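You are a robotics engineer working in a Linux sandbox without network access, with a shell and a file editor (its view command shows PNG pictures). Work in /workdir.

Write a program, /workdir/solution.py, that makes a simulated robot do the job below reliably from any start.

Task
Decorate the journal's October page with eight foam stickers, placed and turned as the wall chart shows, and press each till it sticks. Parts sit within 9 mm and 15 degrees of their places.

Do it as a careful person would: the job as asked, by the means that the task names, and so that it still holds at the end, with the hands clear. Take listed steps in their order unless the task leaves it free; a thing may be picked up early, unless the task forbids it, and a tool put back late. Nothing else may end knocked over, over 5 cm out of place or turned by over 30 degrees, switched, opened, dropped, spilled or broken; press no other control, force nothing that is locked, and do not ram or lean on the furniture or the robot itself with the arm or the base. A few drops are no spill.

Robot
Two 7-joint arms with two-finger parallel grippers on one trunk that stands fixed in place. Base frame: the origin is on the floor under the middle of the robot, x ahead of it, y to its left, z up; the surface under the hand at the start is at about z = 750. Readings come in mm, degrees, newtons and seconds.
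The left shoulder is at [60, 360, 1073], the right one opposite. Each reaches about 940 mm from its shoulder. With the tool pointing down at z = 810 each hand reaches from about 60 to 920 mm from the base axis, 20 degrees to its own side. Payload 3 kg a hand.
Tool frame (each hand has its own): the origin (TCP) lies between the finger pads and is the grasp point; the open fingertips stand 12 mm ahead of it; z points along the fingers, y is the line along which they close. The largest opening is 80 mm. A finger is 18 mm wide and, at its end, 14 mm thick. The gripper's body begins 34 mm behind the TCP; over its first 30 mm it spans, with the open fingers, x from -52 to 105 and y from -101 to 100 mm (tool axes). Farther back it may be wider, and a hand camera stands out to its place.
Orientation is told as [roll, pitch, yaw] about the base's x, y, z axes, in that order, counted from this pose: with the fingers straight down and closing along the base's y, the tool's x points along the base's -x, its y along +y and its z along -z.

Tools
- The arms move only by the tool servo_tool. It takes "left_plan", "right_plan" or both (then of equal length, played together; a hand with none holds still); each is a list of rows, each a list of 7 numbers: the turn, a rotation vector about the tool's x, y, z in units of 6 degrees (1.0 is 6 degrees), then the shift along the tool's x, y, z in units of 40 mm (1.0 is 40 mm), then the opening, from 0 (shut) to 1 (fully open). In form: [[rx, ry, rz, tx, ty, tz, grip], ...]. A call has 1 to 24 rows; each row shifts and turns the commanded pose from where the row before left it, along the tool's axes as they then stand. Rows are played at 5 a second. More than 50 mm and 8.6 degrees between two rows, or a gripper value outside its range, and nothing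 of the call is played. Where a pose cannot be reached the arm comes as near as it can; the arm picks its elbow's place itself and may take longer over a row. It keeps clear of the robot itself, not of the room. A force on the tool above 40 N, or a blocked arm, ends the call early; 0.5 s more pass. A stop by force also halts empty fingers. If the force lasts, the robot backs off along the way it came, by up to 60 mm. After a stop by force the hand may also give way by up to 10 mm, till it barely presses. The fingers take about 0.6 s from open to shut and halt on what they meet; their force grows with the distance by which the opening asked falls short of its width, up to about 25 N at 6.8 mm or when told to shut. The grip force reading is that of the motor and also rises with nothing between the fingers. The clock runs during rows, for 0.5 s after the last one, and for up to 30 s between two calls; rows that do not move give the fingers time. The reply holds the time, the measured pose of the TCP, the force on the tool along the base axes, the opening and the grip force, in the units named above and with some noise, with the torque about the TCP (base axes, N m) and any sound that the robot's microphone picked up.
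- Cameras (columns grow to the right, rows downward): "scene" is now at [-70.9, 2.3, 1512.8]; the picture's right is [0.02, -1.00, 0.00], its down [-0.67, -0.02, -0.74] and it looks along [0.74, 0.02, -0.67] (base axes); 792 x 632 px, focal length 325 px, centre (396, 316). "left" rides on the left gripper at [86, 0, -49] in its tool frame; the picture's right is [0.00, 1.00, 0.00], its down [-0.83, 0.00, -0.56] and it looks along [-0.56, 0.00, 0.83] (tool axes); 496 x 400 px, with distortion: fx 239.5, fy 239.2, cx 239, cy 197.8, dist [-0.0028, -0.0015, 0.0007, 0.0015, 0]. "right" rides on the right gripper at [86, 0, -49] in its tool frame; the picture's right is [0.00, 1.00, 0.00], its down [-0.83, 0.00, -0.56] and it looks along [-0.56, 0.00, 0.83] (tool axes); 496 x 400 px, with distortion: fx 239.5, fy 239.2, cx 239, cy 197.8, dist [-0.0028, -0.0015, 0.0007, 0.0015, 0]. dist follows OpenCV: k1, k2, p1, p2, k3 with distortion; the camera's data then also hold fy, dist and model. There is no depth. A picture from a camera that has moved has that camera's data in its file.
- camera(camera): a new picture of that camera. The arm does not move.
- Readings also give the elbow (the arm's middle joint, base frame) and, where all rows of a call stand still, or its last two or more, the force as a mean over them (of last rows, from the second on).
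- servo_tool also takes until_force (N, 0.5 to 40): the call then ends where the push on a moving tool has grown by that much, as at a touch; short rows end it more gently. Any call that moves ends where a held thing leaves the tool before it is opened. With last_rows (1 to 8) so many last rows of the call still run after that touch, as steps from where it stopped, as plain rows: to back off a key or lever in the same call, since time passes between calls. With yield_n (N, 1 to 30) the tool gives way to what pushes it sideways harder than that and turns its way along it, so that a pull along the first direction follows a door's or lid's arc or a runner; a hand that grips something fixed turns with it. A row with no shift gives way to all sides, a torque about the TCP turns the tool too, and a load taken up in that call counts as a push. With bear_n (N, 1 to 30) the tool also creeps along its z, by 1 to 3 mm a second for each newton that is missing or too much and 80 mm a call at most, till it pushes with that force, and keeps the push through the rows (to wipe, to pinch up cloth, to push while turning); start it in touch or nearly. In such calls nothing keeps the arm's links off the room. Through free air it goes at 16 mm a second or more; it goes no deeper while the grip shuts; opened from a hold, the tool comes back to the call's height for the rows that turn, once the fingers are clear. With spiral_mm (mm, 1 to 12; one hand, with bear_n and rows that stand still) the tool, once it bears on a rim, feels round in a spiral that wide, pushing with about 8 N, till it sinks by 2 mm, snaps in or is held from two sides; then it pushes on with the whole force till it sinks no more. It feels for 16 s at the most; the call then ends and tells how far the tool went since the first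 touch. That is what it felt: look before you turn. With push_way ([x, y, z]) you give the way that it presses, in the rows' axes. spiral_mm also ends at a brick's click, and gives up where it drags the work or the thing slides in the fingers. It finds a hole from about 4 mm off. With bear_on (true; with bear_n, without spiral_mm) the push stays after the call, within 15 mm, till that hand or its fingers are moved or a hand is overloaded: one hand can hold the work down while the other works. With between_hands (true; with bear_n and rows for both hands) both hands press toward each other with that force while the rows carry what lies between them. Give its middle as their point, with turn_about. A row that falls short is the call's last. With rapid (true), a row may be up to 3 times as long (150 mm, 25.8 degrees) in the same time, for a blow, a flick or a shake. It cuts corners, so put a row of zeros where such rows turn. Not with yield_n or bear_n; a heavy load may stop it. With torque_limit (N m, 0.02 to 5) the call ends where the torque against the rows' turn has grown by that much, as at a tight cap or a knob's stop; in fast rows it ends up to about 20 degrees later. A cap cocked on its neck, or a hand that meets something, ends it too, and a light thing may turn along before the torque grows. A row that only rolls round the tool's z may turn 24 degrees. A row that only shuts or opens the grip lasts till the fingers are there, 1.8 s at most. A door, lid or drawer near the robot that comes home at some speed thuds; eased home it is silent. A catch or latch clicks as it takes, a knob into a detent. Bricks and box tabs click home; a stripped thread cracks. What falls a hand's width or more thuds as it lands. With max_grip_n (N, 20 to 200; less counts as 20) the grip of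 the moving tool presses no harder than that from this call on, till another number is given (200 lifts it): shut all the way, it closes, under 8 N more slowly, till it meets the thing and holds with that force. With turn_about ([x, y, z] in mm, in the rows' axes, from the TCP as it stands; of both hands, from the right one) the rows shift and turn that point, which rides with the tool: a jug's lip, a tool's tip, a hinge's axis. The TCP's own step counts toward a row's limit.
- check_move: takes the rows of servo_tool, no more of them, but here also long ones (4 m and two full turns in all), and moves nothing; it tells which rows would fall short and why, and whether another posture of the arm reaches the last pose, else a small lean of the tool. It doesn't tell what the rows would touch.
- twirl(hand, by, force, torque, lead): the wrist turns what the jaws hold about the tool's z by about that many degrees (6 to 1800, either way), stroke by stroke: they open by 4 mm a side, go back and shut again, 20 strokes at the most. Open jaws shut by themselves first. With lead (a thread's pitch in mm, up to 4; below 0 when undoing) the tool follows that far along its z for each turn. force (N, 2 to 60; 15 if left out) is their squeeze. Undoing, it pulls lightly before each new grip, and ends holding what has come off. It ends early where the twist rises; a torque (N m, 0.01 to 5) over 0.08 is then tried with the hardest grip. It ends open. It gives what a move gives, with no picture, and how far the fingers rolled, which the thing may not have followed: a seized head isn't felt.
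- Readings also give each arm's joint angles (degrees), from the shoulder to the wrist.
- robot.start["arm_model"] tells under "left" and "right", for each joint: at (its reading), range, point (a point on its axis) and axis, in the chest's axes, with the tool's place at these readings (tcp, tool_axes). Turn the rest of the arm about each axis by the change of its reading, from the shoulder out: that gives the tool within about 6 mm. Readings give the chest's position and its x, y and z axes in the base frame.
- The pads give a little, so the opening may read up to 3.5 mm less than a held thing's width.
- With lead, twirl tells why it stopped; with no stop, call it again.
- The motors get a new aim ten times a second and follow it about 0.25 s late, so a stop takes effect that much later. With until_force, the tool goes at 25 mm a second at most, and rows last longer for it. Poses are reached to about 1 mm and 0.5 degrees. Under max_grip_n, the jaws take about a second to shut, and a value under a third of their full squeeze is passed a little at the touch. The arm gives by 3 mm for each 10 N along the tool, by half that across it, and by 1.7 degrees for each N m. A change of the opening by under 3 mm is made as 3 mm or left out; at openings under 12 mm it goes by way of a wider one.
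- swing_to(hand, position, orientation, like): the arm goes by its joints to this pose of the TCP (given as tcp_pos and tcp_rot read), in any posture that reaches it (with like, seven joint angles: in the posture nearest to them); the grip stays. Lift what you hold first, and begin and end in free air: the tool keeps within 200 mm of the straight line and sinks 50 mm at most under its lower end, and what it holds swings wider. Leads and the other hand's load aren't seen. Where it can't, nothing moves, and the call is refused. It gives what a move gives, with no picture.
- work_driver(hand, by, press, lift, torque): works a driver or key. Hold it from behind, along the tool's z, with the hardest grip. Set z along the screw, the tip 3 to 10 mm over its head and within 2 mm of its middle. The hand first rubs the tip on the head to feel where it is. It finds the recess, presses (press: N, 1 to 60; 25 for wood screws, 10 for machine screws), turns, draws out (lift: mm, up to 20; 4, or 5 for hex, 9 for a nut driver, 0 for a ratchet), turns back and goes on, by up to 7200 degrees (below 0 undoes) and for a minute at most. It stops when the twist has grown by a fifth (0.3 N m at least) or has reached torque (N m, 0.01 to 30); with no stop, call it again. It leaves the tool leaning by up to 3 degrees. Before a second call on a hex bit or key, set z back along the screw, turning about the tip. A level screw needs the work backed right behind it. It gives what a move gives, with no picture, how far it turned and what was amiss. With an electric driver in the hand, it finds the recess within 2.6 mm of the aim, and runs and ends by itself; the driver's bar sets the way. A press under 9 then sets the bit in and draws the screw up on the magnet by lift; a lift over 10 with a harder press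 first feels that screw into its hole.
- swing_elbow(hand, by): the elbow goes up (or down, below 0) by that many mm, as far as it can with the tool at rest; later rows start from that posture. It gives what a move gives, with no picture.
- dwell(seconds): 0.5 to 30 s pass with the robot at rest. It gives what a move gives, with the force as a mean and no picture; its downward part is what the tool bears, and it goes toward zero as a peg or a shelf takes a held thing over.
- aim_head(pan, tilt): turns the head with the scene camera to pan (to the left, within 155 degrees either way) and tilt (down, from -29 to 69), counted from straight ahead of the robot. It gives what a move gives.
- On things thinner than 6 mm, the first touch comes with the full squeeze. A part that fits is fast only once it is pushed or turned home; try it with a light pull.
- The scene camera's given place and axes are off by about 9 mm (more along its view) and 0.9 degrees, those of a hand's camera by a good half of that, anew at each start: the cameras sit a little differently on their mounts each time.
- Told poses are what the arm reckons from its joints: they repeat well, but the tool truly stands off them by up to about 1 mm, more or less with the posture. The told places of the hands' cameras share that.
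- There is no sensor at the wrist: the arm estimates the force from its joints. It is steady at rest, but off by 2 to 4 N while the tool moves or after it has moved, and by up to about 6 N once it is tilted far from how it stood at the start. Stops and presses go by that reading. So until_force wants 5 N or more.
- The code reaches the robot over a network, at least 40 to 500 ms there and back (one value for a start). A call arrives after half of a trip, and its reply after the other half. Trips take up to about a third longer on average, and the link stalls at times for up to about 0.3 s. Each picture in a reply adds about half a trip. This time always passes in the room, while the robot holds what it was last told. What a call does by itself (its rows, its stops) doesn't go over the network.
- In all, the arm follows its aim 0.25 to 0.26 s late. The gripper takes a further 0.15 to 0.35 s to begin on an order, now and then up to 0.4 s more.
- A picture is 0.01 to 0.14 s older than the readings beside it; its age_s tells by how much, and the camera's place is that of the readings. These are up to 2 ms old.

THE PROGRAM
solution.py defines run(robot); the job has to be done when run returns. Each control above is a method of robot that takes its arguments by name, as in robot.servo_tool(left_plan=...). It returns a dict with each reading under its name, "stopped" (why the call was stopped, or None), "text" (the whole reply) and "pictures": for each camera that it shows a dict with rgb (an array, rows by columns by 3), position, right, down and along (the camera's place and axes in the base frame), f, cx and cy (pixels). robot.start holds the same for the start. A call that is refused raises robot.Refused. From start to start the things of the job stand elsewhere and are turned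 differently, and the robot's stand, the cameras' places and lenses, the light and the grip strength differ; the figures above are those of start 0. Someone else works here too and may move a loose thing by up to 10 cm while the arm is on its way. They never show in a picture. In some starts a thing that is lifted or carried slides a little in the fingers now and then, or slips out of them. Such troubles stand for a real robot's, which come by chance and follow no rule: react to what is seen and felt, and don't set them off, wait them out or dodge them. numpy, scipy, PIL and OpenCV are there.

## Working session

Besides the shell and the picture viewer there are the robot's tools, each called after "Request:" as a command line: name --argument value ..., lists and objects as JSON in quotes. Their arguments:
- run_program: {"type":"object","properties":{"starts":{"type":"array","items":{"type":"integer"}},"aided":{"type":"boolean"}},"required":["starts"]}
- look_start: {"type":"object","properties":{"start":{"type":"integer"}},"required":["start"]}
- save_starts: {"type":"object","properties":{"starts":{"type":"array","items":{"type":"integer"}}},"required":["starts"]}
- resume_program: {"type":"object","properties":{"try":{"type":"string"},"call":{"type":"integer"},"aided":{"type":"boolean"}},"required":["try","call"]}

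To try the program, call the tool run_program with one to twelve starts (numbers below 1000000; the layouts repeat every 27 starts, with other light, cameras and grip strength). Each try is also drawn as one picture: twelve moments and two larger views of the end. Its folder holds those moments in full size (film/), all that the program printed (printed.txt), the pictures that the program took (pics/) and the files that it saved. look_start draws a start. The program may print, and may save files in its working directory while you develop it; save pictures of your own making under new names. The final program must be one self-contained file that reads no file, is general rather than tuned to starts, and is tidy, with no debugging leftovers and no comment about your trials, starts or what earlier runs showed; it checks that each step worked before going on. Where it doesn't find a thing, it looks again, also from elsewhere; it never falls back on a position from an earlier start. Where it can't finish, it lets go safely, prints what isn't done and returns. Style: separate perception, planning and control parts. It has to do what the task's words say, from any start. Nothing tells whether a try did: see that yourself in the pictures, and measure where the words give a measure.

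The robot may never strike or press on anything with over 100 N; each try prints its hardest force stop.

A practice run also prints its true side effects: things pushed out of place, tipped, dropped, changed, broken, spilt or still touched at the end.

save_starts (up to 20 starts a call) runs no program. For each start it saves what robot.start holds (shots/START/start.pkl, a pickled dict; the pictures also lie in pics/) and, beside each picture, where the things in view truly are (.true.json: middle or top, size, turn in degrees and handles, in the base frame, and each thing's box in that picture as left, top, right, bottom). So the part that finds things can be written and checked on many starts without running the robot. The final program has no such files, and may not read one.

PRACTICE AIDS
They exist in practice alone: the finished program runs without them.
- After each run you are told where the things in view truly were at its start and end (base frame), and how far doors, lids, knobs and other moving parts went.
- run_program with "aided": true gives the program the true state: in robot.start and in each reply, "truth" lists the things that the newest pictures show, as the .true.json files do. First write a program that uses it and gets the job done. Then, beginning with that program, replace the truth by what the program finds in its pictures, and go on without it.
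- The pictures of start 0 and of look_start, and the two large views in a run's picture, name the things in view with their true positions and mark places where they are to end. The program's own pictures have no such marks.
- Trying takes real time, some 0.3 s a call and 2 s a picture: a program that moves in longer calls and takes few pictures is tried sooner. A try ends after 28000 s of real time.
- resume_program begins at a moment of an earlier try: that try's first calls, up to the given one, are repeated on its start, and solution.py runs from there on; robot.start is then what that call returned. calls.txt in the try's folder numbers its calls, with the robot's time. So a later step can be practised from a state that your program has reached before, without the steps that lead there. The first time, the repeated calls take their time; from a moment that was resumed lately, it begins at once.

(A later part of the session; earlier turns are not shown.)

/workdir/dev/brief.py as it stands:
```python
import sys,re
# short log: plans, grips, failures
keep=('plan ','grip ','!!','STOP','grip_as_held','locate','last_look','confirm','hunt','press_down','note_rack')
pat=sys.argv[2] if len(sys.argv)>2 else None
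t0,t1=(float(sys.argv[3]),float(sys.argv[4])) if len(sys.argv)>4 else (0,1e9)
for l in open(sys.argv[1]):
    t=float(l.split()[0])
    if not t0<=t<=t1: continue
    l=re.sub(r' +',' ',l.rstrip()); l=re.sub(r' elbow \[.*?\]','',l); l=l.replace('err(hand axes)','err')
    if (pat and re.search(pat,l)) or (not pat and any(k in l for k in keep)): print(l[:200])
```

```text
truly, parts that move: thermal printer design dial turns from -45 (shut) to 45 (open) degrees: -0 at the start, -0 to -0 on the way, -0 at the end; print key slides from 0 (shut) to 2 (open) mm: -0 at the start, -0 to -0 on the way, -0 at the end; thermal printer power switch slides from 0 (shut) to 10 (open) mm: 0 at the start, 0 to 0 on the way, 0 at the end; thermal printer lid turns from 0 (shut) to 105 (open) degrees: -0 at the start, -0 to -0 on the way, -0 at the end; sticker sheet fold turns from 0 (shut) to 70 (open) degrees: 0 at the start, 0 to 0 on the way, 0 at the end; sticker pack end flap turns from 0 (shut) to 178 (open) degrees: -0 at the start, -0 to -0 on the way, -0 at the end; sticker sheet fold turns from 0 (shut) to 70 (open) degrees: -0 at the start, -0 to -0 on the way, -0 at the end; sticker sheet fold turns from 0 (shut) to 70 (open) degrees: 0 at the start, 0 to 0 on the way, 0 at the end
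Done: the sticker for 28 mm from the page's left and 30 mm from its top, off by 0.3 mm and 0 degrees.
Done: the sticker for 77 mm from the page's left and 24 mm from its top, off by 1.8 mm and 3 degrees.
Done: the sticker for 120 mm from the page's left and 33 mm from its top, off by 1.8 mm and 5 degrees.
Done: the sticker for 119 mm from the page's left and 99 mm from its top, off by 2.5 mm and 0 degrees.
Done: the sticker for 19 mm from the page's left and 136 mm from its top, off by 2.2 mm and 0 degrees.
Done: the sticker for 23 mm from the page's left and 183 mm from its top, off by 0.3 mm and 0 degrees.
Done: the sticker for 68 mm from the page's left and 185 mm from its top, off by 0.2 mm and 4 degrees.
Done: the sticker for 117 mm from the page's left and 180 mm from its top, off by 3.6 mm and 1 degrees.

start 4032: the program ran to its end; ended at 1032 s after 502 calls; force stops 0; side effects: none; picture: runs/048_start4032/film.png
truly, at the start (base frame, mm): foam ice cream sticker middle [833.0, -56.0, 780.0], turned -71.0 degrees; foam donut sticker middle [694.0, -44.0, 780.0], turned -71.0 degrees; foam ice lolly sticker middle [750.0, -25.0, 780.0], turned -71.0 degrees; foam macaron sticker middle [815.0, -3.0, 780.0], turned -71.0 degrees; foam cupcake sticker middle [729.0, -150.0, 780.0], turned -71.0 degrees; foam cheesecake sticker middle [768.0, -78.0, 780.0], turned -71.0 degrees; foam chocolate cake sticker middle [786.0, -131.0, 780.0], turned -71.0 degrees; foam strawberry sticker middle [712.0, -97.0, 780.0], turned -71.0 degrees; magenta gel pen cap middle [658.0, 103.0, 885.0], turned 67.0 degrees; pink highlighter cap middle [675.0, 135.0, 866.0], turned 77.0 degrees; grey fineliner cap middle [704.0, 147.0, 879.0], turned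 170.0 degrees; black fineliner cap middle [669.0, 79.0, 879.0], turned 64.0 degrees; thermal printer power switch middle [625.0, -299.0, 805.0], slid to 0.0 (shut 0.0, open 10.0); print key middle [627.0, -280.0, 802.0], slid to -0.0 (shut 0.0, open 2.0); thermal printer design dial middle [629.0, -252.0, 807.0], turned to -0.0 degrees (shut -45.0, open 45.0); blue fineliner cap middle [693.0, 68.0, 879.0], turned 82.0 degrees
truly, at the end (base frame, mm): foam ice cream sticker middle [680.0, 270.0, 759.0], turned -79.0 degrees; foam donut sticker middle [690.0, 222.0, 759.0], turned -91.0 degrees; foam ice lolly sticker middle [682.0, 183.0, 759.0], turned -109.0 degrees; foam macaron sticker middle [614.0, 181.0, 759.0], turned -88.0 degrees; foam cupcake sticker middle [530.0, 275.0, 759.0], turned -68.0 degrees; foam cheesecake sticker middle [524.0, 231.0, 759.0], turned -89.0 degrees; foam chocolate cake sticker middle [533.0, 185.0, 759.0], turned -114.0 degrees; foam strawberry sticker middle [577.0, 280.0, 759.0], turned -91.0 degrees; cupcake sticker middle [558.0, 548.0, 762.0], turned -94.0 degrees; donut sticker middle [606.0, 541.0, 759.0], turned -94.0 degrees; cheesecake sticker middle [557.0, 518.0, 762.0], turned -94.0 degrees; clear sticker sheet middle [618.0, 510.0, 758.0], turned -94.0 degrees; washi tape roll middle [535.0, 618.0, 757.0], turned -20.0 degrees; chocolate cake sticker middle [646.0, 540.0, 757.0], turned -94.0 degrees; sticker pack middle [633.0, 509.0, 757.0], turned -94.0 degrees; sticker book cover middle [570.0, 495.0, 757.0], turned to -0.0 degrees (shut 0.0, open 175.0)
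truly, parts that move: thermal printer power switch slides from 0 (shut) to 10 (open) mm: 0 at the start, 0 to 0 on the way, 0 at the end; print key slides from 0 (shut) to 2 (open) mm: -0 at the start, -0 to -0 on the way, -0 at the end; thermal printer design dial turns from -45 (shut) to 45 (open) degrees: -0 at the start, -0 to -0 on the way, -0 at the end; sticker sheet fold turns from 0 (shut) to 70 (open) degrees: 0 at the start, 0 to 0 on the way, 0 at the end; sticker pack end flap turns from 0 (shut) to 178 (open) degrees: -0 at the start, -0 to -0 on the way, -0 at the end; sticker sheet fold turns from 0 (shut) to 70 (open) degrees: -0 at the start, -0 to -0 on the way, -0 at the end; sticker sheet fold turns from 0 (shut) to 70 (open) degrees: 0 at the start, 0 to 0 on the way, 0 at the end; october page turns from 0 (shut) to 178 (open) degrees: -0 at the start, -0 to -0 on the way, -0 at the end
Done: the sticker for 28 mm from the page's left and 30 mm from its top, off by 0.8 mm and 0 degrees.
Done: the sticker for 77 mm from the page's left and 24 mm from its top, off by 1.8 mm and 1 degrees.
Done: the sticker for 120 mm from the page's left and 33 mm from its top, off by 0.7 mm and 0 degrees.
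Done: the sticker for 119 mm from the page's left and 99 mm from its top, off by 0.9 mm and 2 degrees.
Done: the sticker for 19 mm from the page's left and 136 mm from its top, off by 0.6 mm and 2 degrees.
Done: the sticker for 23 mm from the page's left and 183 mm from its top, off by 1.2 mm and 1 degrees.
Done: the sticker for 68 mm from the page's left and 185 mm from its top, off by 3.0 mm and 2 degrees.
Done: the sticker for 117 mm from the page's left and 180 mm from its top, off by 1.0 mm and 3 degrees.

start 4033: the program ran to its end; ended at 3592 s after 1984 calls; force stops 3, the hardest at 50 N; side effects: none; picture: runs/048_start4033/film.png
truly, at the start (base frame, mm): foam ice cream sticker middle [828.0, 9.0, 780.0], turned -96.0 degrees; foam donut sticker middle [706.0, 78.0, 780.0], turned -96.0 degrees; foam ice lolly sticker middle [766.0, 72.0, 780.0], turned -96.0 degrees; foam macaron sticker middle [834.0, 65.0, 780.0], turned -96.0 degrees; foam cupcake sticker middle [695.0, -33.0, 780.0], turned -96.0 degrees; foam cheesecake sticker middle [760.0, 16.0, 780.0], turned -96.0 degrees; foam chocolate cake sticker middle [754.0, -39.0, 780.0], turned -96.0 degrees; foam strawberry sticker middle [701.0, 23.0, 780.0], turned -96.0 degrees; thermal printer design dial middle [629.0, -152.0, 807.0], turned to -0.0 degrees (shut -45.0, open 45.0); thermal printer power switch middle [625.0, -199.0, 805.0], slid to 0.0 (shut 0.0, open 10.0); print key middle [627.0, -180.0, 802.0], slid to -0.0 (shut 0.0, open 2.0); grey fineliner cap middle [704.0, 247.0, 879.0], turned 170.0 degrees; magenta gel pen cap middle [658.0, 203.0, 885.0], turned 67.0 degrees; pink highlighter cap middle [675.0, 235.0, 866.0], turned 77.0 degrees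; thermal printer lid middle [699.0, -180.0, 805.0], turned to -0.0 degrees (shut 0.0, open 105.0); thermal printer middle [642.0, -180.0, 778.0], turned -90.0 degrees
truly, at the end (base frame, mm): foam ice cream sticker middle [680.0, 367.0, 759.0], turned -81.0 degrees; foam donut sticker middle [691.0, 325.0, 759.0], turned -83.0 degrees; foam ice lolly sticker middle [683.0, 281.0, 759.0], turned -113.0 degrees; foam macaron sticker middle [659.0, 310.0, 759.0], turned -38.0 degrees; foam cupcake sticker middle [530.0, 374.0, 759.0], turned -69.0 degrees; foam cheesecake sticker middle [528.0, 328.0, 759.0], turned -88.0 degrees; foam chocolate cake sticker middle [535.0, 283.0, 759.0], turned -110.0 degrees; foam strawberry sticker middle [578.0, 382.0, 759.0], turned -89.0 degrees; macaron sticker middle [563.0, 579.0, 761.0], turned -91.0 degrees; sticker sheet fold middle [572.0, 613.0, 761.0], turned to -0.0 degrees (shut 0.0, open 70.0); cheesecake sticker middle [557.0, 618.0, 762.0], turned -94.0 degrees; ice cream sticker middle [617.0, 586.0, 758.0], turned -94.0 degrees; sticker book cover middle [570.0, 595.0, 757.0], turned to -0.0 degrees (shut 0.0, open 175.0); tracker page fold middle [607.0, 522.0, 758.0], turned to 0.9 degrees (shut 0.0, open 60.0); clear sticker sheet middle [618.0, 610.0, 758.0], turned -94.0 degrees; sticker book middle [570.0, 595.0, 753.0], turned -93.0 degrees
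truly, parts that move: thermal printer design dial turns from -45 (shut) to 45 (open) degrees: -0 at the start, -0 to -0 on the way, -0 at the end; thermal printer power switch slides from 0 (shut) to 10 (open) mm: 0 at the start, 0 to 0 on the way, 0 at the end; print key slides from 0 (shut) to 2 (open) mm: -0 at the start, -0 to -0 on the way, -0 at the end; thermal printer lid turns from 0 (shut) to 105 (open) degrees: -0 at the start, -0 to -0 on the way, -0 at the end; sticker sheet fold turns from 0 (shut) to 70 (open) degrees: 0 at the start, 0 to 0 on the way, -0 at the end; sticker pack end flap turns from 0 (shut) to 178 (open) degrees: -0 at the start, -0 to -0 on the way, -0 at the end; sticker sheet fold turns from 0 (shut) to 70 (open) degrees: 0 at the start, 0 to 0 on the way, -0 at the end; sticker book cover turns from 0 (shut) to 175 (open) degrees: -0 at the start, -0 to -0 on the way, -0 at the end
Done: the sticker for 28 mm from the page's left and 30 mm from its top, off by 2.6 mm and 2 degrees.
Done: the sticker for 77 mm from the page's left and 24 mm from its top, off by 1.3 mm and 6 degrees.
Done: the sticker for 120 mm from the page's left and 33 mm from its top, off by 1.4 mm and 4 degrees.
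Not done: the sticker for 119 mm from the page's left and 99 mm from its top: it wasn't found.
Done: the sticker for 19 mm from the page's left and 136 mm from its top, off by 2.3 mm and 0 degrees.
Done: the sticker for 23 mm from the page's left and 183 mm from its top, off by 1.8 mm and 0 degrees.
Done: the sticker for 68 mm from the page's left and 185 mm from its top, off by 1.5 mm and 1 degrees.
Done: the sticker for 117 mm from the page's left and 180 mm from its top, off by 0.3 mm and 0 degrees.

start 4034: the program ran to its end; ended at 1157 s after 609 calls; force stops 0; side effects: none; picture: runs/048_start4034/film.png
truly, at the start (base frame, mm): foam ice cream sticker middle [830.0, -138.0, 780.0], turned -101.0 degrees; foam donut sticker middle [714.0, -59.0, 780.0], turned -101.0 degrees; foam ice lolly sticker middle [773.0, -70.0, 780.0], turned -101.0 degrees; foam macaron sticker middle [840.0, -83.0, 780.0], turned -101.0 degrees; foam cupcake sticker middle [693.0, -169.0, 780.0], turned -101.0 degrees; foam cheesecake sticker middle [762.0, -125.0, 780.0], turned -101.0 degrees; foam chocolate cake sticker middle [752.0, -180.0, 780.0], turned -101.0 degrees; foam strawberry sticker middle [703.0, -114.0, 780.0], turned -101.0 degrees; grey fineliner cap middle [704.0, 97.0, 879.0], turned 170.0 degrees; pink highlighter cap middle [675.0, 85.0, 866.0], turned 77.0 degrees; magenta gel pen cap middle [658.0, 53.0, 885.0], turned 67.0 degrees; mint highlighter cap middle [728.0, 75.0, 866.0], turned 119.0 degrees; black fineliner cap middle [669.0, 29.0, 879.0], turned 64.0 degrees; tracker page fold middle [606.0, 267.0, 764.0], turned to 0.0 degrees (shut 0.0, open 60.0); tracker page fold middle [606.0, 291.0, 766.0], turned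 to -0.6 degrees (shut 0.0, open 60.0); thermal printer power switch middle [625.0, -349.0, 805.0], slid to 0.0 (shut 0.0, open 10.0)
truly, at the end (base frame, mm): foam ice cream sticker middle [679.0, 219.0, 759.0], turned -79.0 degrees; foam donut sticker middle [688.0, 172.0, 759.0], turned -84.0 degrees; foam ice lolly sticker middle [680.0, 131.0, 759.0], turned -113.0 degrees; foam macaron sticker middle [614.0, 129.0, 759.0], turned -89.0 degrees; foam cupcake sticker middle [529.0, 225.0, 759.0], turned -68.0 degrees; foam cheesecake sticker middle [525.0, 181.0, 759.0], turned -89.0 degrees; foam chocolate cake sticker middle [531.0, 133.0, 759.0], turned -110.0 degrees; foam strawberry sticker middle [577.0, 228.0, 759.0], turned -91.0 degrees; washi tape roll middle [535.0, 568.0, 757.0], turned -20.0 degrees; cupcake sticker middle [558.0, 498.0, 762.0], turned -94.0 degrees; donut sticker middle [606.0, 491.0, 759.0], turned -94.0 degrees; cheesecake sticker middle [557.0, 468.0, 762.0], turned -94.0 degrees; star sticker sheet middle [600.0, 640.0, 750.0], turned -97.0 degrees; clear sticker sheet middle [618.0, 460.0, 758.0], turned -94.0 degrees; sticker pack middle [633.0, 459.0, 757.0], turned -94.0 degrees; sticker book cover middle [570.0, 445.0, 757.0], turned to -0.0 degrees (shut 0.0, open 175.0)
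truly, parts that move: tracker page fold turns from 0 (shut) to 60 (open) degrees: 0 at the start, 0 to 0.1 on the way, 0.1 at the end; tracker page fold turns from 0 (shut) to 60 (open) degrees: -0.6 at the start, -0.7 to -0.6 on the way, -0.6 at the end; thermal printer power switch slides from 0 (shut) to 10 (open) mm: 0 at the start, 0 to 0 on the way, 0 at the end; sticker sheet fold turns from 0 (shut) to 70 (open) degrees: 0 at the start, 0 to 0 on the way, -0 at the end; sticker pack end flap turns from 0 (shut) to 178 (open) degrees: -0 at the start, -0 to -0 on the way, -0 at the end; print key slides from 0 (shut) to 2 (open) mm: -0 at the start, -0 to -0 on the way, -0 at the end; thermal printer lid turns from 0 (shut) to 105 (open) degrees: -0 at the start, -0 to -0 on the way, -0 at the end; thermal printer design dial turns from -45 (shut) to 45 (open) degrees: -0 at the start, -0 to -0 on the way, -0 at the end
Done: the sticker for 28 mm from the page's left and 30 mm from its top, off by 0.8 mm and 0 degrees.
Done: the sticker for 77 mm from the page's left and 24 mm from its top, off by 1.0 mm and 6 degrees.
Done: the sticker for 120 mm from the page's left and 33 mm from its top, off by 1.1 mm and 3 degrees.
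Done: the sticker for 119 mm from the page's left and 100 mm from its top, off by 1.3 mm and 0 degrees.
Done: the sticker for 19 mm from the page's left and 135 mm from its top, off by 1.8 mm and 1 degrees.
Done: the sticker for 23 mm from the page's left and 183 mm from its top, off by 1.0 mm and 1 degrees.
Done: the sticker for 68 mm from the page's left and 185 mm from its top, off by 2.8 mm and 7 degrees.
Done: the sticker for 117 mm from the page's left and 180 mm from its top, off by 1.3 mm and 0 degrees.

start 4035: the program ran to its end; ended at 939 s after 446 calls; force stops 0; side effects: none; picture: runs/048_start4035/film.png
truly, at the start (base frame, mm): foam ice cream sticker middle [817.0, -30.0, 780.0], turned -93.0 degrees; foam donut sticker middle [692.0, 32.0, 780.0], turned -93.0 degrees; foam ice lolly sticker middle [752.0, 29.0, 780.0], turned -93.0 degrees; foam macaron sticker middle [820.0, 26.0, 780.0], turned -93.0 degrees; foam cupcake sticker middle [686.0, -79.0, 780.0], turned -93.0 degrees; foam cheesecake sticker middle [749.0, -27.0, 780.0], turned -93.0 degrees; foam chocolate cake sticker middle [746.0, -83.0, 780.0], turned -93.0 degrees; foam strawberry sticker middle [689.0, -24.0, 780.0], turned -93.0 degrees; magenta gel pen cap middle [658.0, 153.0, 885.0], turned 67.0 degrees; thermal printer design dial middle [629.0, -202.0, 807.0], turned to -0.0 degrees (shut -45.0, open 45.0); pink highlighter cap middle [675.0, 185.0, 866.0], turned 77.0 degrees; print key middle [627.0, -230.0, 802.0], slid to -0.0 (shut 0.0, open 2.0); thermal printer power switch middle [625.0, -249.0, 805.0], slid to 0.0 (shut 0.0, open 10.0); black fineliner cap middle [669.0, 129.0, 879.0], turned 64.0 degrees; grey fineliner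 cap middle [704.0, 197.0, 879.0], turned 170.0 degrees; striped planet sticker middle [521.0, 379.0, 766.0], turned -90.0 degrees
truly, at the end (base frame, mm): foam ice cream sticker middle [680.0, 320.0, 759.0], turned -80.0 degrees; foam donut sticker middle [689.0, 274.0, 759.0], turned -89.0 degrees; foam ice lolly sticker middle [682.0, 232.0, 759.0], turned -108.0 degrees; foam macaron sticker middle [613.0, 231.0, 759.0], turned -89.0 degrees; foam cupcake sticker middle [529.0, 326.0, 759.0], turned -67.0 degrees; foam cheesecake sticker middle [527.0, 278.0, 759.0], turned -88.0 degrees; foam chocolate cake sticker middle [531.0, 233.0, 759.0], turned -112.0 degrees; foam strawberry sticker middle [576.0, 332.0, 759.0], turned -88.0 degrees; cheesecake sticker middle [557.0, 568.0, 762.0], turned -94.0 degrees; cupcake sticker middle [558.0, 598.0, 762.0], turned -94.0 degrees; donut sticker middle [606.0, 591.0, 759.0], turned -94.0 degrees; macaron sticker middle [563.0, 529.0, 761.0], turned -91.0 degrees; sticker book cover middle [570.0, 545.0, 757.0], turned to -0.0 degrees (shut 0.0, open 175.0); ice cream sticker middle [617.0, 536.0, 758.0], turned -94.0 degrees; sticker pack middle [633.0, 559.0, 757.0], turned -94.0 degrees; sticker book middle [570.0, 545.0, 753.0], turned -94.0 degrees
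truly, parts that move: thermal printer design dial turns from -45 (shut) to 45 (open) degrees: -0 at the start, -0 to -0 on the way, -0 at the end; print key slides from 0 (shut) to 2 (open) mm: -0 at the start, -0 to -0 on the way, -0 at the end; thermal printer power switch slides from 0 (shut) to 10 (open) mm: 0 at the start, 0 to 0 on the way, 0 at the end; sticker sheet fold turns from 0 (shut) to 70 (open) degrees: 0 at the start, 0 to 0 on the way, 0 at the end; sticker pack end flap turns from 0 (shut) to 178 (open) degrees: -0 at the start, -0 to -0 on the way, -0 at the end; sticker sheet fold turns from 0 (shut) to 70 (open) degrees: -0 at the start, -0 to -0 on the way, -0 at the end; sticker book cover turns from 0 (shut) to 175 (open) degrees: -0 at the start, -0 to -0 on the way, -0 at the end; thermal printer lid turns from 0 (shut) to 105 (open) degrees: -0 at the start, -0 to -0 on the way, -0 at the end
Done: the sticker for 28 mm from the page's left and 30 mm from its top, off by 1.4 mm and 0 degrees.
Done: the sticker for 76 mm from the page's left and 25 mm from its top, off by 1.5 mm and 0 degrees.
Done: the sticker for 120 mm from the page's left and 33 mm from its top, off by 1.5 mm and 1 degrees.
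Done: the sticker for 119 mm from the page's left and 99 mm from its top, off by 1.2 mm and 0 degrees.
Done: the sticker for 19 mm from the page's left and 136 mm from its top, off by 1.7 mm and 2 degrees.
Done: the sticker for 23 mm from the page's left and 183 mm from its top, off by 1.7 mm and 2 degrees.
Done: the sticker for 68 mm from the page's left and 185 mm from its top, off by 2.3 mm and 0 degrees.
Done: the sticker for 117 mm from the page's left and 180 mm from its top, off by 1.9 mm and 2 degrees.
```

```bash
cd /workdir && python3 dev/brief.py runs/048_start4026/log.txt 'lolly|plan |!!' | grep -A3 -E "locate ice lolly" | grep -vE "^--|bring_to|transfer ice" | cut -c1-170 | head -24; echo; python3 dev/brief.py runs/048_start4029/log.txt 'cheese|!!' | cut -c1-170 | head -50
```

```text
 350.2 c178 locate ice lolly -> (810.3 -116.6 782.0 20.7) off [237.23 20.45] TRUE (811.4 -115.8 782.0 20.0) tilt 0 err [0.9 0.9] 1
 350.2 c178 plan [12.35 [[0.29 right <x-0.3 y-3.2 yaw60 t-8 d5.0 o35.4 w32.3 c-0.7>] (541.1 109.1 761.0 -29.8)]]
 350.2 c178 pick right ice lolly <x-0.3 y-3.2 yaw60 t-8 d5.0 o35.4 w32.3 c-0.7>
 409.7 c204 locate ice lolly -> (539.9 107.1 761.0 -29.7) off [139.70 29.29] TRUE (540.2 108.3 761.0 -29.0) tilt 0 err [-0.9 -0.8] -1
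 409.7 c204 plan [17.98 [[17.98 left <x-1.9 y1.5 yaw288 t-25 d0.0 o30.6 w28.8 c10.1>] None]]
 409.7 c204 pick left ice lolly <x-1.9 y1.5 yaw288 t-25 d0.0 o30.6 w28.8 c10.1>
 459.3 c227 locate ice lolly -> (679.2 77.6 761.0 -10.6) off [2.83 10.79] TRUE (678.5 78.8 761.0 -11.0) tilt 0 err [1.3 0.3] 0
 459.3 c227 plan [inf [[inf left <x3.0 y1.5 yaw0 t0 d0.0 o31.1 w31.1 c4.3>] None]]
 459.3 c227 !! transfer Impasse no grip on it is within reach and clear of other things
 743.6 c363 locate ice lolly -> (678.4 76.3 761.0 -11.5) off [1.94 11.14] TRUE (678.5 78.8 761.0 -11.0) tilt 0 err [-2.3 -0.7] -1
 743.6 c363 plan [inf [[inf left <x3.0 y1.5 yaw0 t0 d0.0 o31.1 w31.1 c4.3>] None]]
 743.6 c363 !! transfer Impasse no grip on it is within reach and clear of other things
 747.0 c366 locate ice lolly -> (678.4 76.4 761.0 -11.5) off [1.96 11.16] TRUE (678.5 78.8 761.0 -11.0) tilt 0 err [-2.3 -0.7] -1
 747.0 c366 plan [inf [[inf left <x3.0 y1.5 yaw0 t0 d0.0 o31.1 w31.1 c4.3>] None]]
 747.0 c366 !! transfer Impasse no grip on it is within reach and clear of other things
 904.5 c462 locate ice lolly -> (680.3 77.1 761.0 -10.4) off [2.65 10.68] TRUE (680.5 78.8 761.0 -11.0) tilt 0 err [ 1.5 -0.8] 1
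 904.5 c462 plan [inf [[inf left <x3.0 y1.5 yaw0 t0 d0.0 o31.1 w31.1 c4.3>] None]]
 904.5 c462 !! transfer Impasse no grip on it is within reach and clear of other things
 907.9 c465 locate ice lolly -> (680.5 77.2 761.0 -10.7) off [2.63 11.01] TRUE (680.5 78.8 761.0 -11.0) tilt 0 err [ 1.5 -0.5] 0
 907.9 c465 plan [inf [[inf left <x3.0 y1.5 yaw0 t0 d0.0 o31.1 w31.1 c4.3>] None]]
 907.9 c465 !! transfer Impasse no grip on it is within reach and clear of other things
 911.2 c468 locate ice lolly -> (680.6 77.2 761.0 -10.5) off [2.78 10.88] TRUE (680.5 78.8 761.0 -11.0) tilt 0 err [ 1.5 -0.4] 0
 911.2 c468 plan [inf [[inf left <x3.0 y1.5 yaw0 t0 d0.0 o31.1 w31.1 c4.3>] None]]
 911.2 c468 !! transfer Impasse no grip on it is within reach and clear of other things

 658.8 c311 bring_to_goal cheesecake 25.00
 664.5 c313 locate cheesecake -> (785.1 -75.2 782.0 7.6) off [401.60 7.59] TRUE (783.5 -75.3 782.0 7.0) tilt 0 err [-1.5 0.4] 1
 664.5 c313 transfer cheesecake 25.00
 664.5 c313 pick right cheesecake <x-2.3 y4.0 yaw132 t0 d0.0 o21.2 w21.2 c0.4>
 686.0 c319 last_look right cheesecake [7.00 12.00] -> (782.9 -74.6 782.0 7.1) TRUE (783.5 -75.3 782.0 7.0) tilt 0 err [ 0.9 -0.2] 0
 697.2 c325 lay right cheesecake <x-2.3 y4.0 yaw132 t0 d0.0 o21.2 w21.2 c0.4> (-80.5 1.6 4.0 0.0)
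 707.8 c330 grip_as_held right cheesecake <x-2.3 y4.0 yaw132 t0 d0.0 o21.2 w21.2 c0.4> -> <x-3.4 y4.7 yaw135 t0 d0.0 o21.2 w21.2 c0.4> TRUE (523.6 232.6 775.0 -1.0) tilt 
 723.6 c339 locate cheesecake -> (521.1 233.2 761.0 5.1) off [2.52 5.22] TRUE (522.5 232.6 761.0 1.0) tilt 0 err [ 1.6 -0.1] 4
 900.0 c430 fasten cheesecake
 900.0 c430 press cheesecake
 902.2 c432 last_look left cheesecake [6.00 10.00] -> (525.1 230.2 761.0 1.3) TRUE (523.5 231.6 761.0 1.0) tilt 0 err [1.7 1.3] 0
 950.6 c466 locate cheesecake -> (523.7 233.1 761.0 24.2) off [3.84 23.90] TRUE (523.5 231.6 761.0 2.0) tilt 0 err [-1.4 0.4] 22
 952.7 c468 bring_to_goal cheesecake 25.00
 954.7 c470 locate cheesecake -> (523.4 233.0 761.0 21.2) off [3.76 20.90] TRUE (523.5 231.6 761.0 2.0) tilt 0 err [-1.4 0.2] 19
 954.7 c470 transfer cheesecake 25.00
 954.7 c470 pick left cheesecake <x-1.1 y-3.0 yaw48 t0 d0.0 o33.9 w33.9 c1.5>
 965.8 c474 !! last_look Failure it wasn't where it had been seen
 965.8 c474 !! pick Failure it wasn't where it had been seen
 965.8 c474 !! transfer Failure it wasn't where it had been seen
 974.5 c479 hunt cheesecake
 982.2 c488 locate cheesecake -> (525.6 230.1 761.0 1.9) off [1.43 1.62] TRUE (523.5 231.6 761.0 2.0) tilt 0 err [-0.7 -2.4] -0
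1099.3 c555 fasten cheesecake
1099.3 c555 press cheesecake
1101.6 c557 last_look left cheesecake [6.00 10.00] -> (526.2 229.6 761.0 1.7) TRUE (524.5 230.6 761.0 2.0) tilt 0 err [1.4 1.4] -0
1149.8 c591 locate cheesecake -> (525.1 232.5 761.0 23.9) off [3.92 23.32] TRUE (525.5 230.6 761.0 2.0) tilt 0 err [-1.9 -0.1] 22
1151.8 c593 bring_to_goal cheesecake 25.00
1153.8 c595 locate cheesecake -> (525.2 232.6 761.0 29.6) off [4.14 29.03] TRUE (525.5 230.6 761.0 2.0) tilt 0 err [-2.1 0. ] 28
1153.8 c595 transfer cheesecake 25.00
1153.8 c595 pick left cheesecake <x0.6 y-1.1 yaw228 t14 d0.0 o33.9 w33.9 c3.5>
1160.1 c598 !! last_look Failure it wasn't where it had been seen
1160.1 c598 !! pick Failure it wasn't where it had been seen
1160.1 c598 !! transfer Failure it wasn't where it had been seen
1169.7 c603 hunt cheesecake
1177.9 c612 locate cheesecake -> (526.7 230.4 761.0 1.8) off [1.54 1.17] TRUE (525.5 230.6 761.0 2.0) tilt 0 err [-0.1 1.2] -0
1286.0 c675 fasten cheesecake
1286.0 c675 press cheesecake
1288.2 c677 last_look left cheesecake [6.00 10.00] -> (527.9 228.9 761.0 1.9) TRUE (526.5 230.6 761.0 2.0) tilt 0 err [2. 1.] -0
1337.0 c711 locate cheesecake -> (526.4 232.0 761.0 32.7) off [4.40 31.81] TRUE (526.5 229.6 761.0 2.0) tilt 0 err [-2.4 0.4] 31
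1339.1 c713 bring_to_goal cheesecake 25.00
1341.1 c715 locate cheesecake -> (526.1 231.9 761.0 28.7) off [4.24 27.87] TRUE (526.5 229.6 761.0 2.0) tilt 0 err [-2.4 0. ] 27
1341.1 c715 transfer cheesecake 25.00
1341.1 c715 pick right cheesecake <x3.1 y-4.7 yaw120 t14 d0.0 o21.3 w20.5 c3.3>
1359.8 c722 !! last_look Failure it wasn't where it had been seen
1359.8 c722 !! pick Failure it wasn't where it had been seen
1359.8 c722 !! transfer Failure it wasn't where it had been seen
1368.1 c727 hunt cheesecake
1376.2 c736 locate cheesecake -> (525.8 229.8 761.0 2.2) off [1.47 1.51] TRUE (526.5 229.6 761.0 2.0) tilt 0 err [ 0.8 -0. ] 0
1493.4 c801 fasten cheesecake
1493.4 c801 press cheesecake
1495.6 c803 last_look left cheesecake [6.00 10.00] -> (529.3 228.1 761.0 2.1) TRUE (527.5 229.6 761.0 2.0) tilt 0 err [1.9 1.4] 0
```

```bash
cd /workdir && python3 dev/brief.py runs/048_start4033/log.txt 'macaron|!! (hunt|pick|transfer|lay)|STOP|sweep' | grep -vE "bring_to|transfer macaron" | cut -c1-200 | head -50
```

```text
 125.3 c61 STOP stopped in row 3 (left hand): the held thing left the tool; the comman left pose [ 847. 7.7 788.7 -184. 24.8] F [0.6 1.3 0.1] open 32.0 asked 37.0 sq 14.5
 180.9 c88 STOP stopped in row 4 (left hand): the held thing left the tool; the comman left pose [530.6 298.8 769.3 6.4 0.1] F [1.9 2.2 2.3] open 42.4 asked 42.6 sq 2.6
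 341.6 c166 STOP stopped in row 4 (left hand): the held thing left the tool; the comman left pose [686.2 324.3 769.1 -71.8 0.1] F [1.8 1.6 2.5] open 24.2 asked 24.2 sq 4.3
 444.2 c216 STOP stopped in row 3 (left hand): the held thing left the tool; the comman left pose [537.9 313.3 771.2 -65.6 -25.2] F [-1.4 3.2 -1.4] open 19.5 asked 23.6 sq 19.9
 479.8 c234 locate macaron -> (835.4 67.3 782.0 -5.9) off [311.44 6.29] TRUE (832.6 65.0 782.0 -6.0) tilt 0 err [-3.5 -0. ] 0
 479.8 c234 pick left macaron <x1.1 y0.1 yaw0 t-14 d0.0 o23.6 w23.6 c1.1>
 493.2 c238 last_look left macaron [7.00 12.00] -> (830.9 65.1 782.0 -5.9) TRUE (832.6 65.0 782.0 -6.0) tilt 0 err [-1.8 -0.1] 0
 500.9 c241 STOP stopped in row 4 (left hand): the held thing left the tool; the comman left pose [832.5 65.7 792.9 -6. -14. ] F [-0.3 1.1 1.3] open 29.1 asked 19.1 sq 0.1
 507.1 c245 lay left macaron <x1.1 y0.1 yaw0 t-14 d0.0 o23.6 w23.6 c1.1> (5.6 -49.1 4.0 0.0)
 514.7 c247 STOP stopped in row 6 (left hand): the held thing left the tool; the comman left pose [591. 294.8 819.7 0.2 -14.1] F [0.8 2.3 1.1] open 19.0 asked 19.1 sq 0.0
 514.7 c247 !! lay Failure the left arm was stopped: stopped in row 6 (left hand): the held thing left the tool; the commanded pose is now the measured one
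 514.7 c247 !! transfer Failure the left arm was stopped: stopped in row 6 (left hand): the held thing left the tool; the commanded pose is now the measured one
 524.6 c252 hunt macaron
 552.3 c274 locate macaron -> (575.5 250.7 759.3 6.9 lean 22 -2) off [45.80 6.58] TRUE back [577.0, 254.0, 757.0] yaw 96.0 tilt 157
 552.3 c274 pick left macaron <x0.8 y0.6 yaw276 t-25 d0.0 o46.2 w43.2 c5.0>
 586.6 c286 !! pick Failure the fingers didn't get hold of it
 586.6 c286 !! transfer Failure the fingers didn't get hold of it
 596.6 c291 hunt macaron
 611.6 c302 locate macaron -> (571.6 256.8 757.2 -2.5 lean 15 -1) off [48.79 2.80] TRUE back [571.0, 254.0, 757.0] yaw 87.0 tilt 156
 611.6 c302 !! transfer Impasse no grip on it is within reach and clear of other things
 689.1 c337 STOP stopped in row 5 (left hand): the held thing left the tool; the comman left pose [580.6 381.1 770.7 77.7 13.9] F [0.1 2.6 1.1] open 26.5 asked 26.6 sq 3.6
 746.1 c366 STOP stopped in row 7 (left hand): the held thing left the tool; the comman left pose [695.5 -30. 786.9 -97.7 -0.3] F [2.6 1.1 3.5] open 30.4 asked 25.4 sq 0.1
 807.6 c395 STOP stopped in row 7 (left hand): the held thing left the tool; the comman left pose [757.7 22.4 791. -53.6 0.1] F [2.4 1.1 1.1] open 14.0 asked 16.7 sq 26.3
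 867.5 c423 STOP stopped in row 6 (left hand): the held thing left the tool; the comman left pose [754.1 -34.9 784.8 -94.2 -20. ] F [-1.2 2.4 2.1] open 19.0 asked 18.7 sq 2.0
 907.1 c442 locate macaron -> (571.4 254.4 756.6 0.4 lean 23 1) off [51.92 0.10] TRUE back [571.0, 253.0, 756.0] yaw 91.0 tilt 157
 907.1 c442 !! transfer Impasse no grip on it is within reach and clear of other things
 911.2 c445 locate macaron -> (571.4 254.5 756.6 1.0 lean 23 0) off [51.87 0.77] TRUE back [571.0, 253.0, 756.0] yaw 91.0 tilt 157
 911.2 c445 pick left macaron <x1.4 y1.3 yaw90 t40 d0.0 o45.9 w43.6 c10.2>
 944.0 c457 !! pick Failure the fingers didn't get hold of it
 944.0 c457 !! transfer Failure the fingers didn't get hold of it
 953.8 c462 hunt macaron
1215.2 c619 locate macaron -> (910.2 -170.7 760.8 -102.8) off [538.10 103.14] TRUE back [593.0, 607.0, 1001.0] yaw -173.0 tilt 87
1215.2 c619 pick right macaron <x0.2 y0.1 yaw288 t32 d0.0 o43.1 w43.1 c5.5>
1222.2 c622 last_look right macaron [7.00 12.00] -> (911.6 -168.0 760.8 -103.3) TRUE back [593.0, 607.0, 1001.0] yaw -173.0 tilt 87
1245.5 c633 !! pick Failure the fingers didn't get hold of it
1245.5 c633 !! transfer Failure the fingers didn't get hold of it
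1254.7 c638 hunt macaron
1655.3 c880 !! hunt Impasse it wasn't found
1668.6 c885 STOP stopped in row 2 (left hand): the force on the tool passed its limit a left pose [684.3 370.8 809.4 -89.6 0.1] F [-0.4 2.7 1.9] open 2.3 asked 0.0 sq 19.3
2007.5 c1074 STOP stopped in row 5 (left hand): the held thing left the tool; the comman left pose [685.4 326.2 769. -78.9 -0.3] F [2.7 3. 1.1] open 24.2 asked 24.2 sq 4.2
2055.7 c1099 STOP stopped in row 5 (left hand): the held thing left the tool; the comman left pose [689.5 333.7 769.2 -70.1 0.2] F [2.1 1.3 2.1] open 24.2 asked 24.2 sq 3.8
2098.2 c1120 hunt macaron
2479.3 c1341 !! hunt Impasse it wasn't found
2493.9 c1346 hunt macaron
2863.4 c1574 !! hunt Impasse it wasn't found
2878.6 c1579 hunt macaron
3231.6 c1776 !! hunt Impasse it wasn't found
3245.5 c1781 STOP stopped in row 2 (left hand): the force on the tool passed its limit a left pose [682.8 371.2 804.2 -67.4 0.2] F [0.5 5.2 6.1] open 2.6 asked 0.0 sq 17.7
3334.9 c1828 STOP stopped in row 2 (left hand): the force on the tool passed its limit a left pose [690.6 326.4 813.5 -59.1 0. ] F [ 1.1 3.4 -0.2] open 0.0 asked 0.0 sq 0.0
3506.8 c1925 hunt macaron
```

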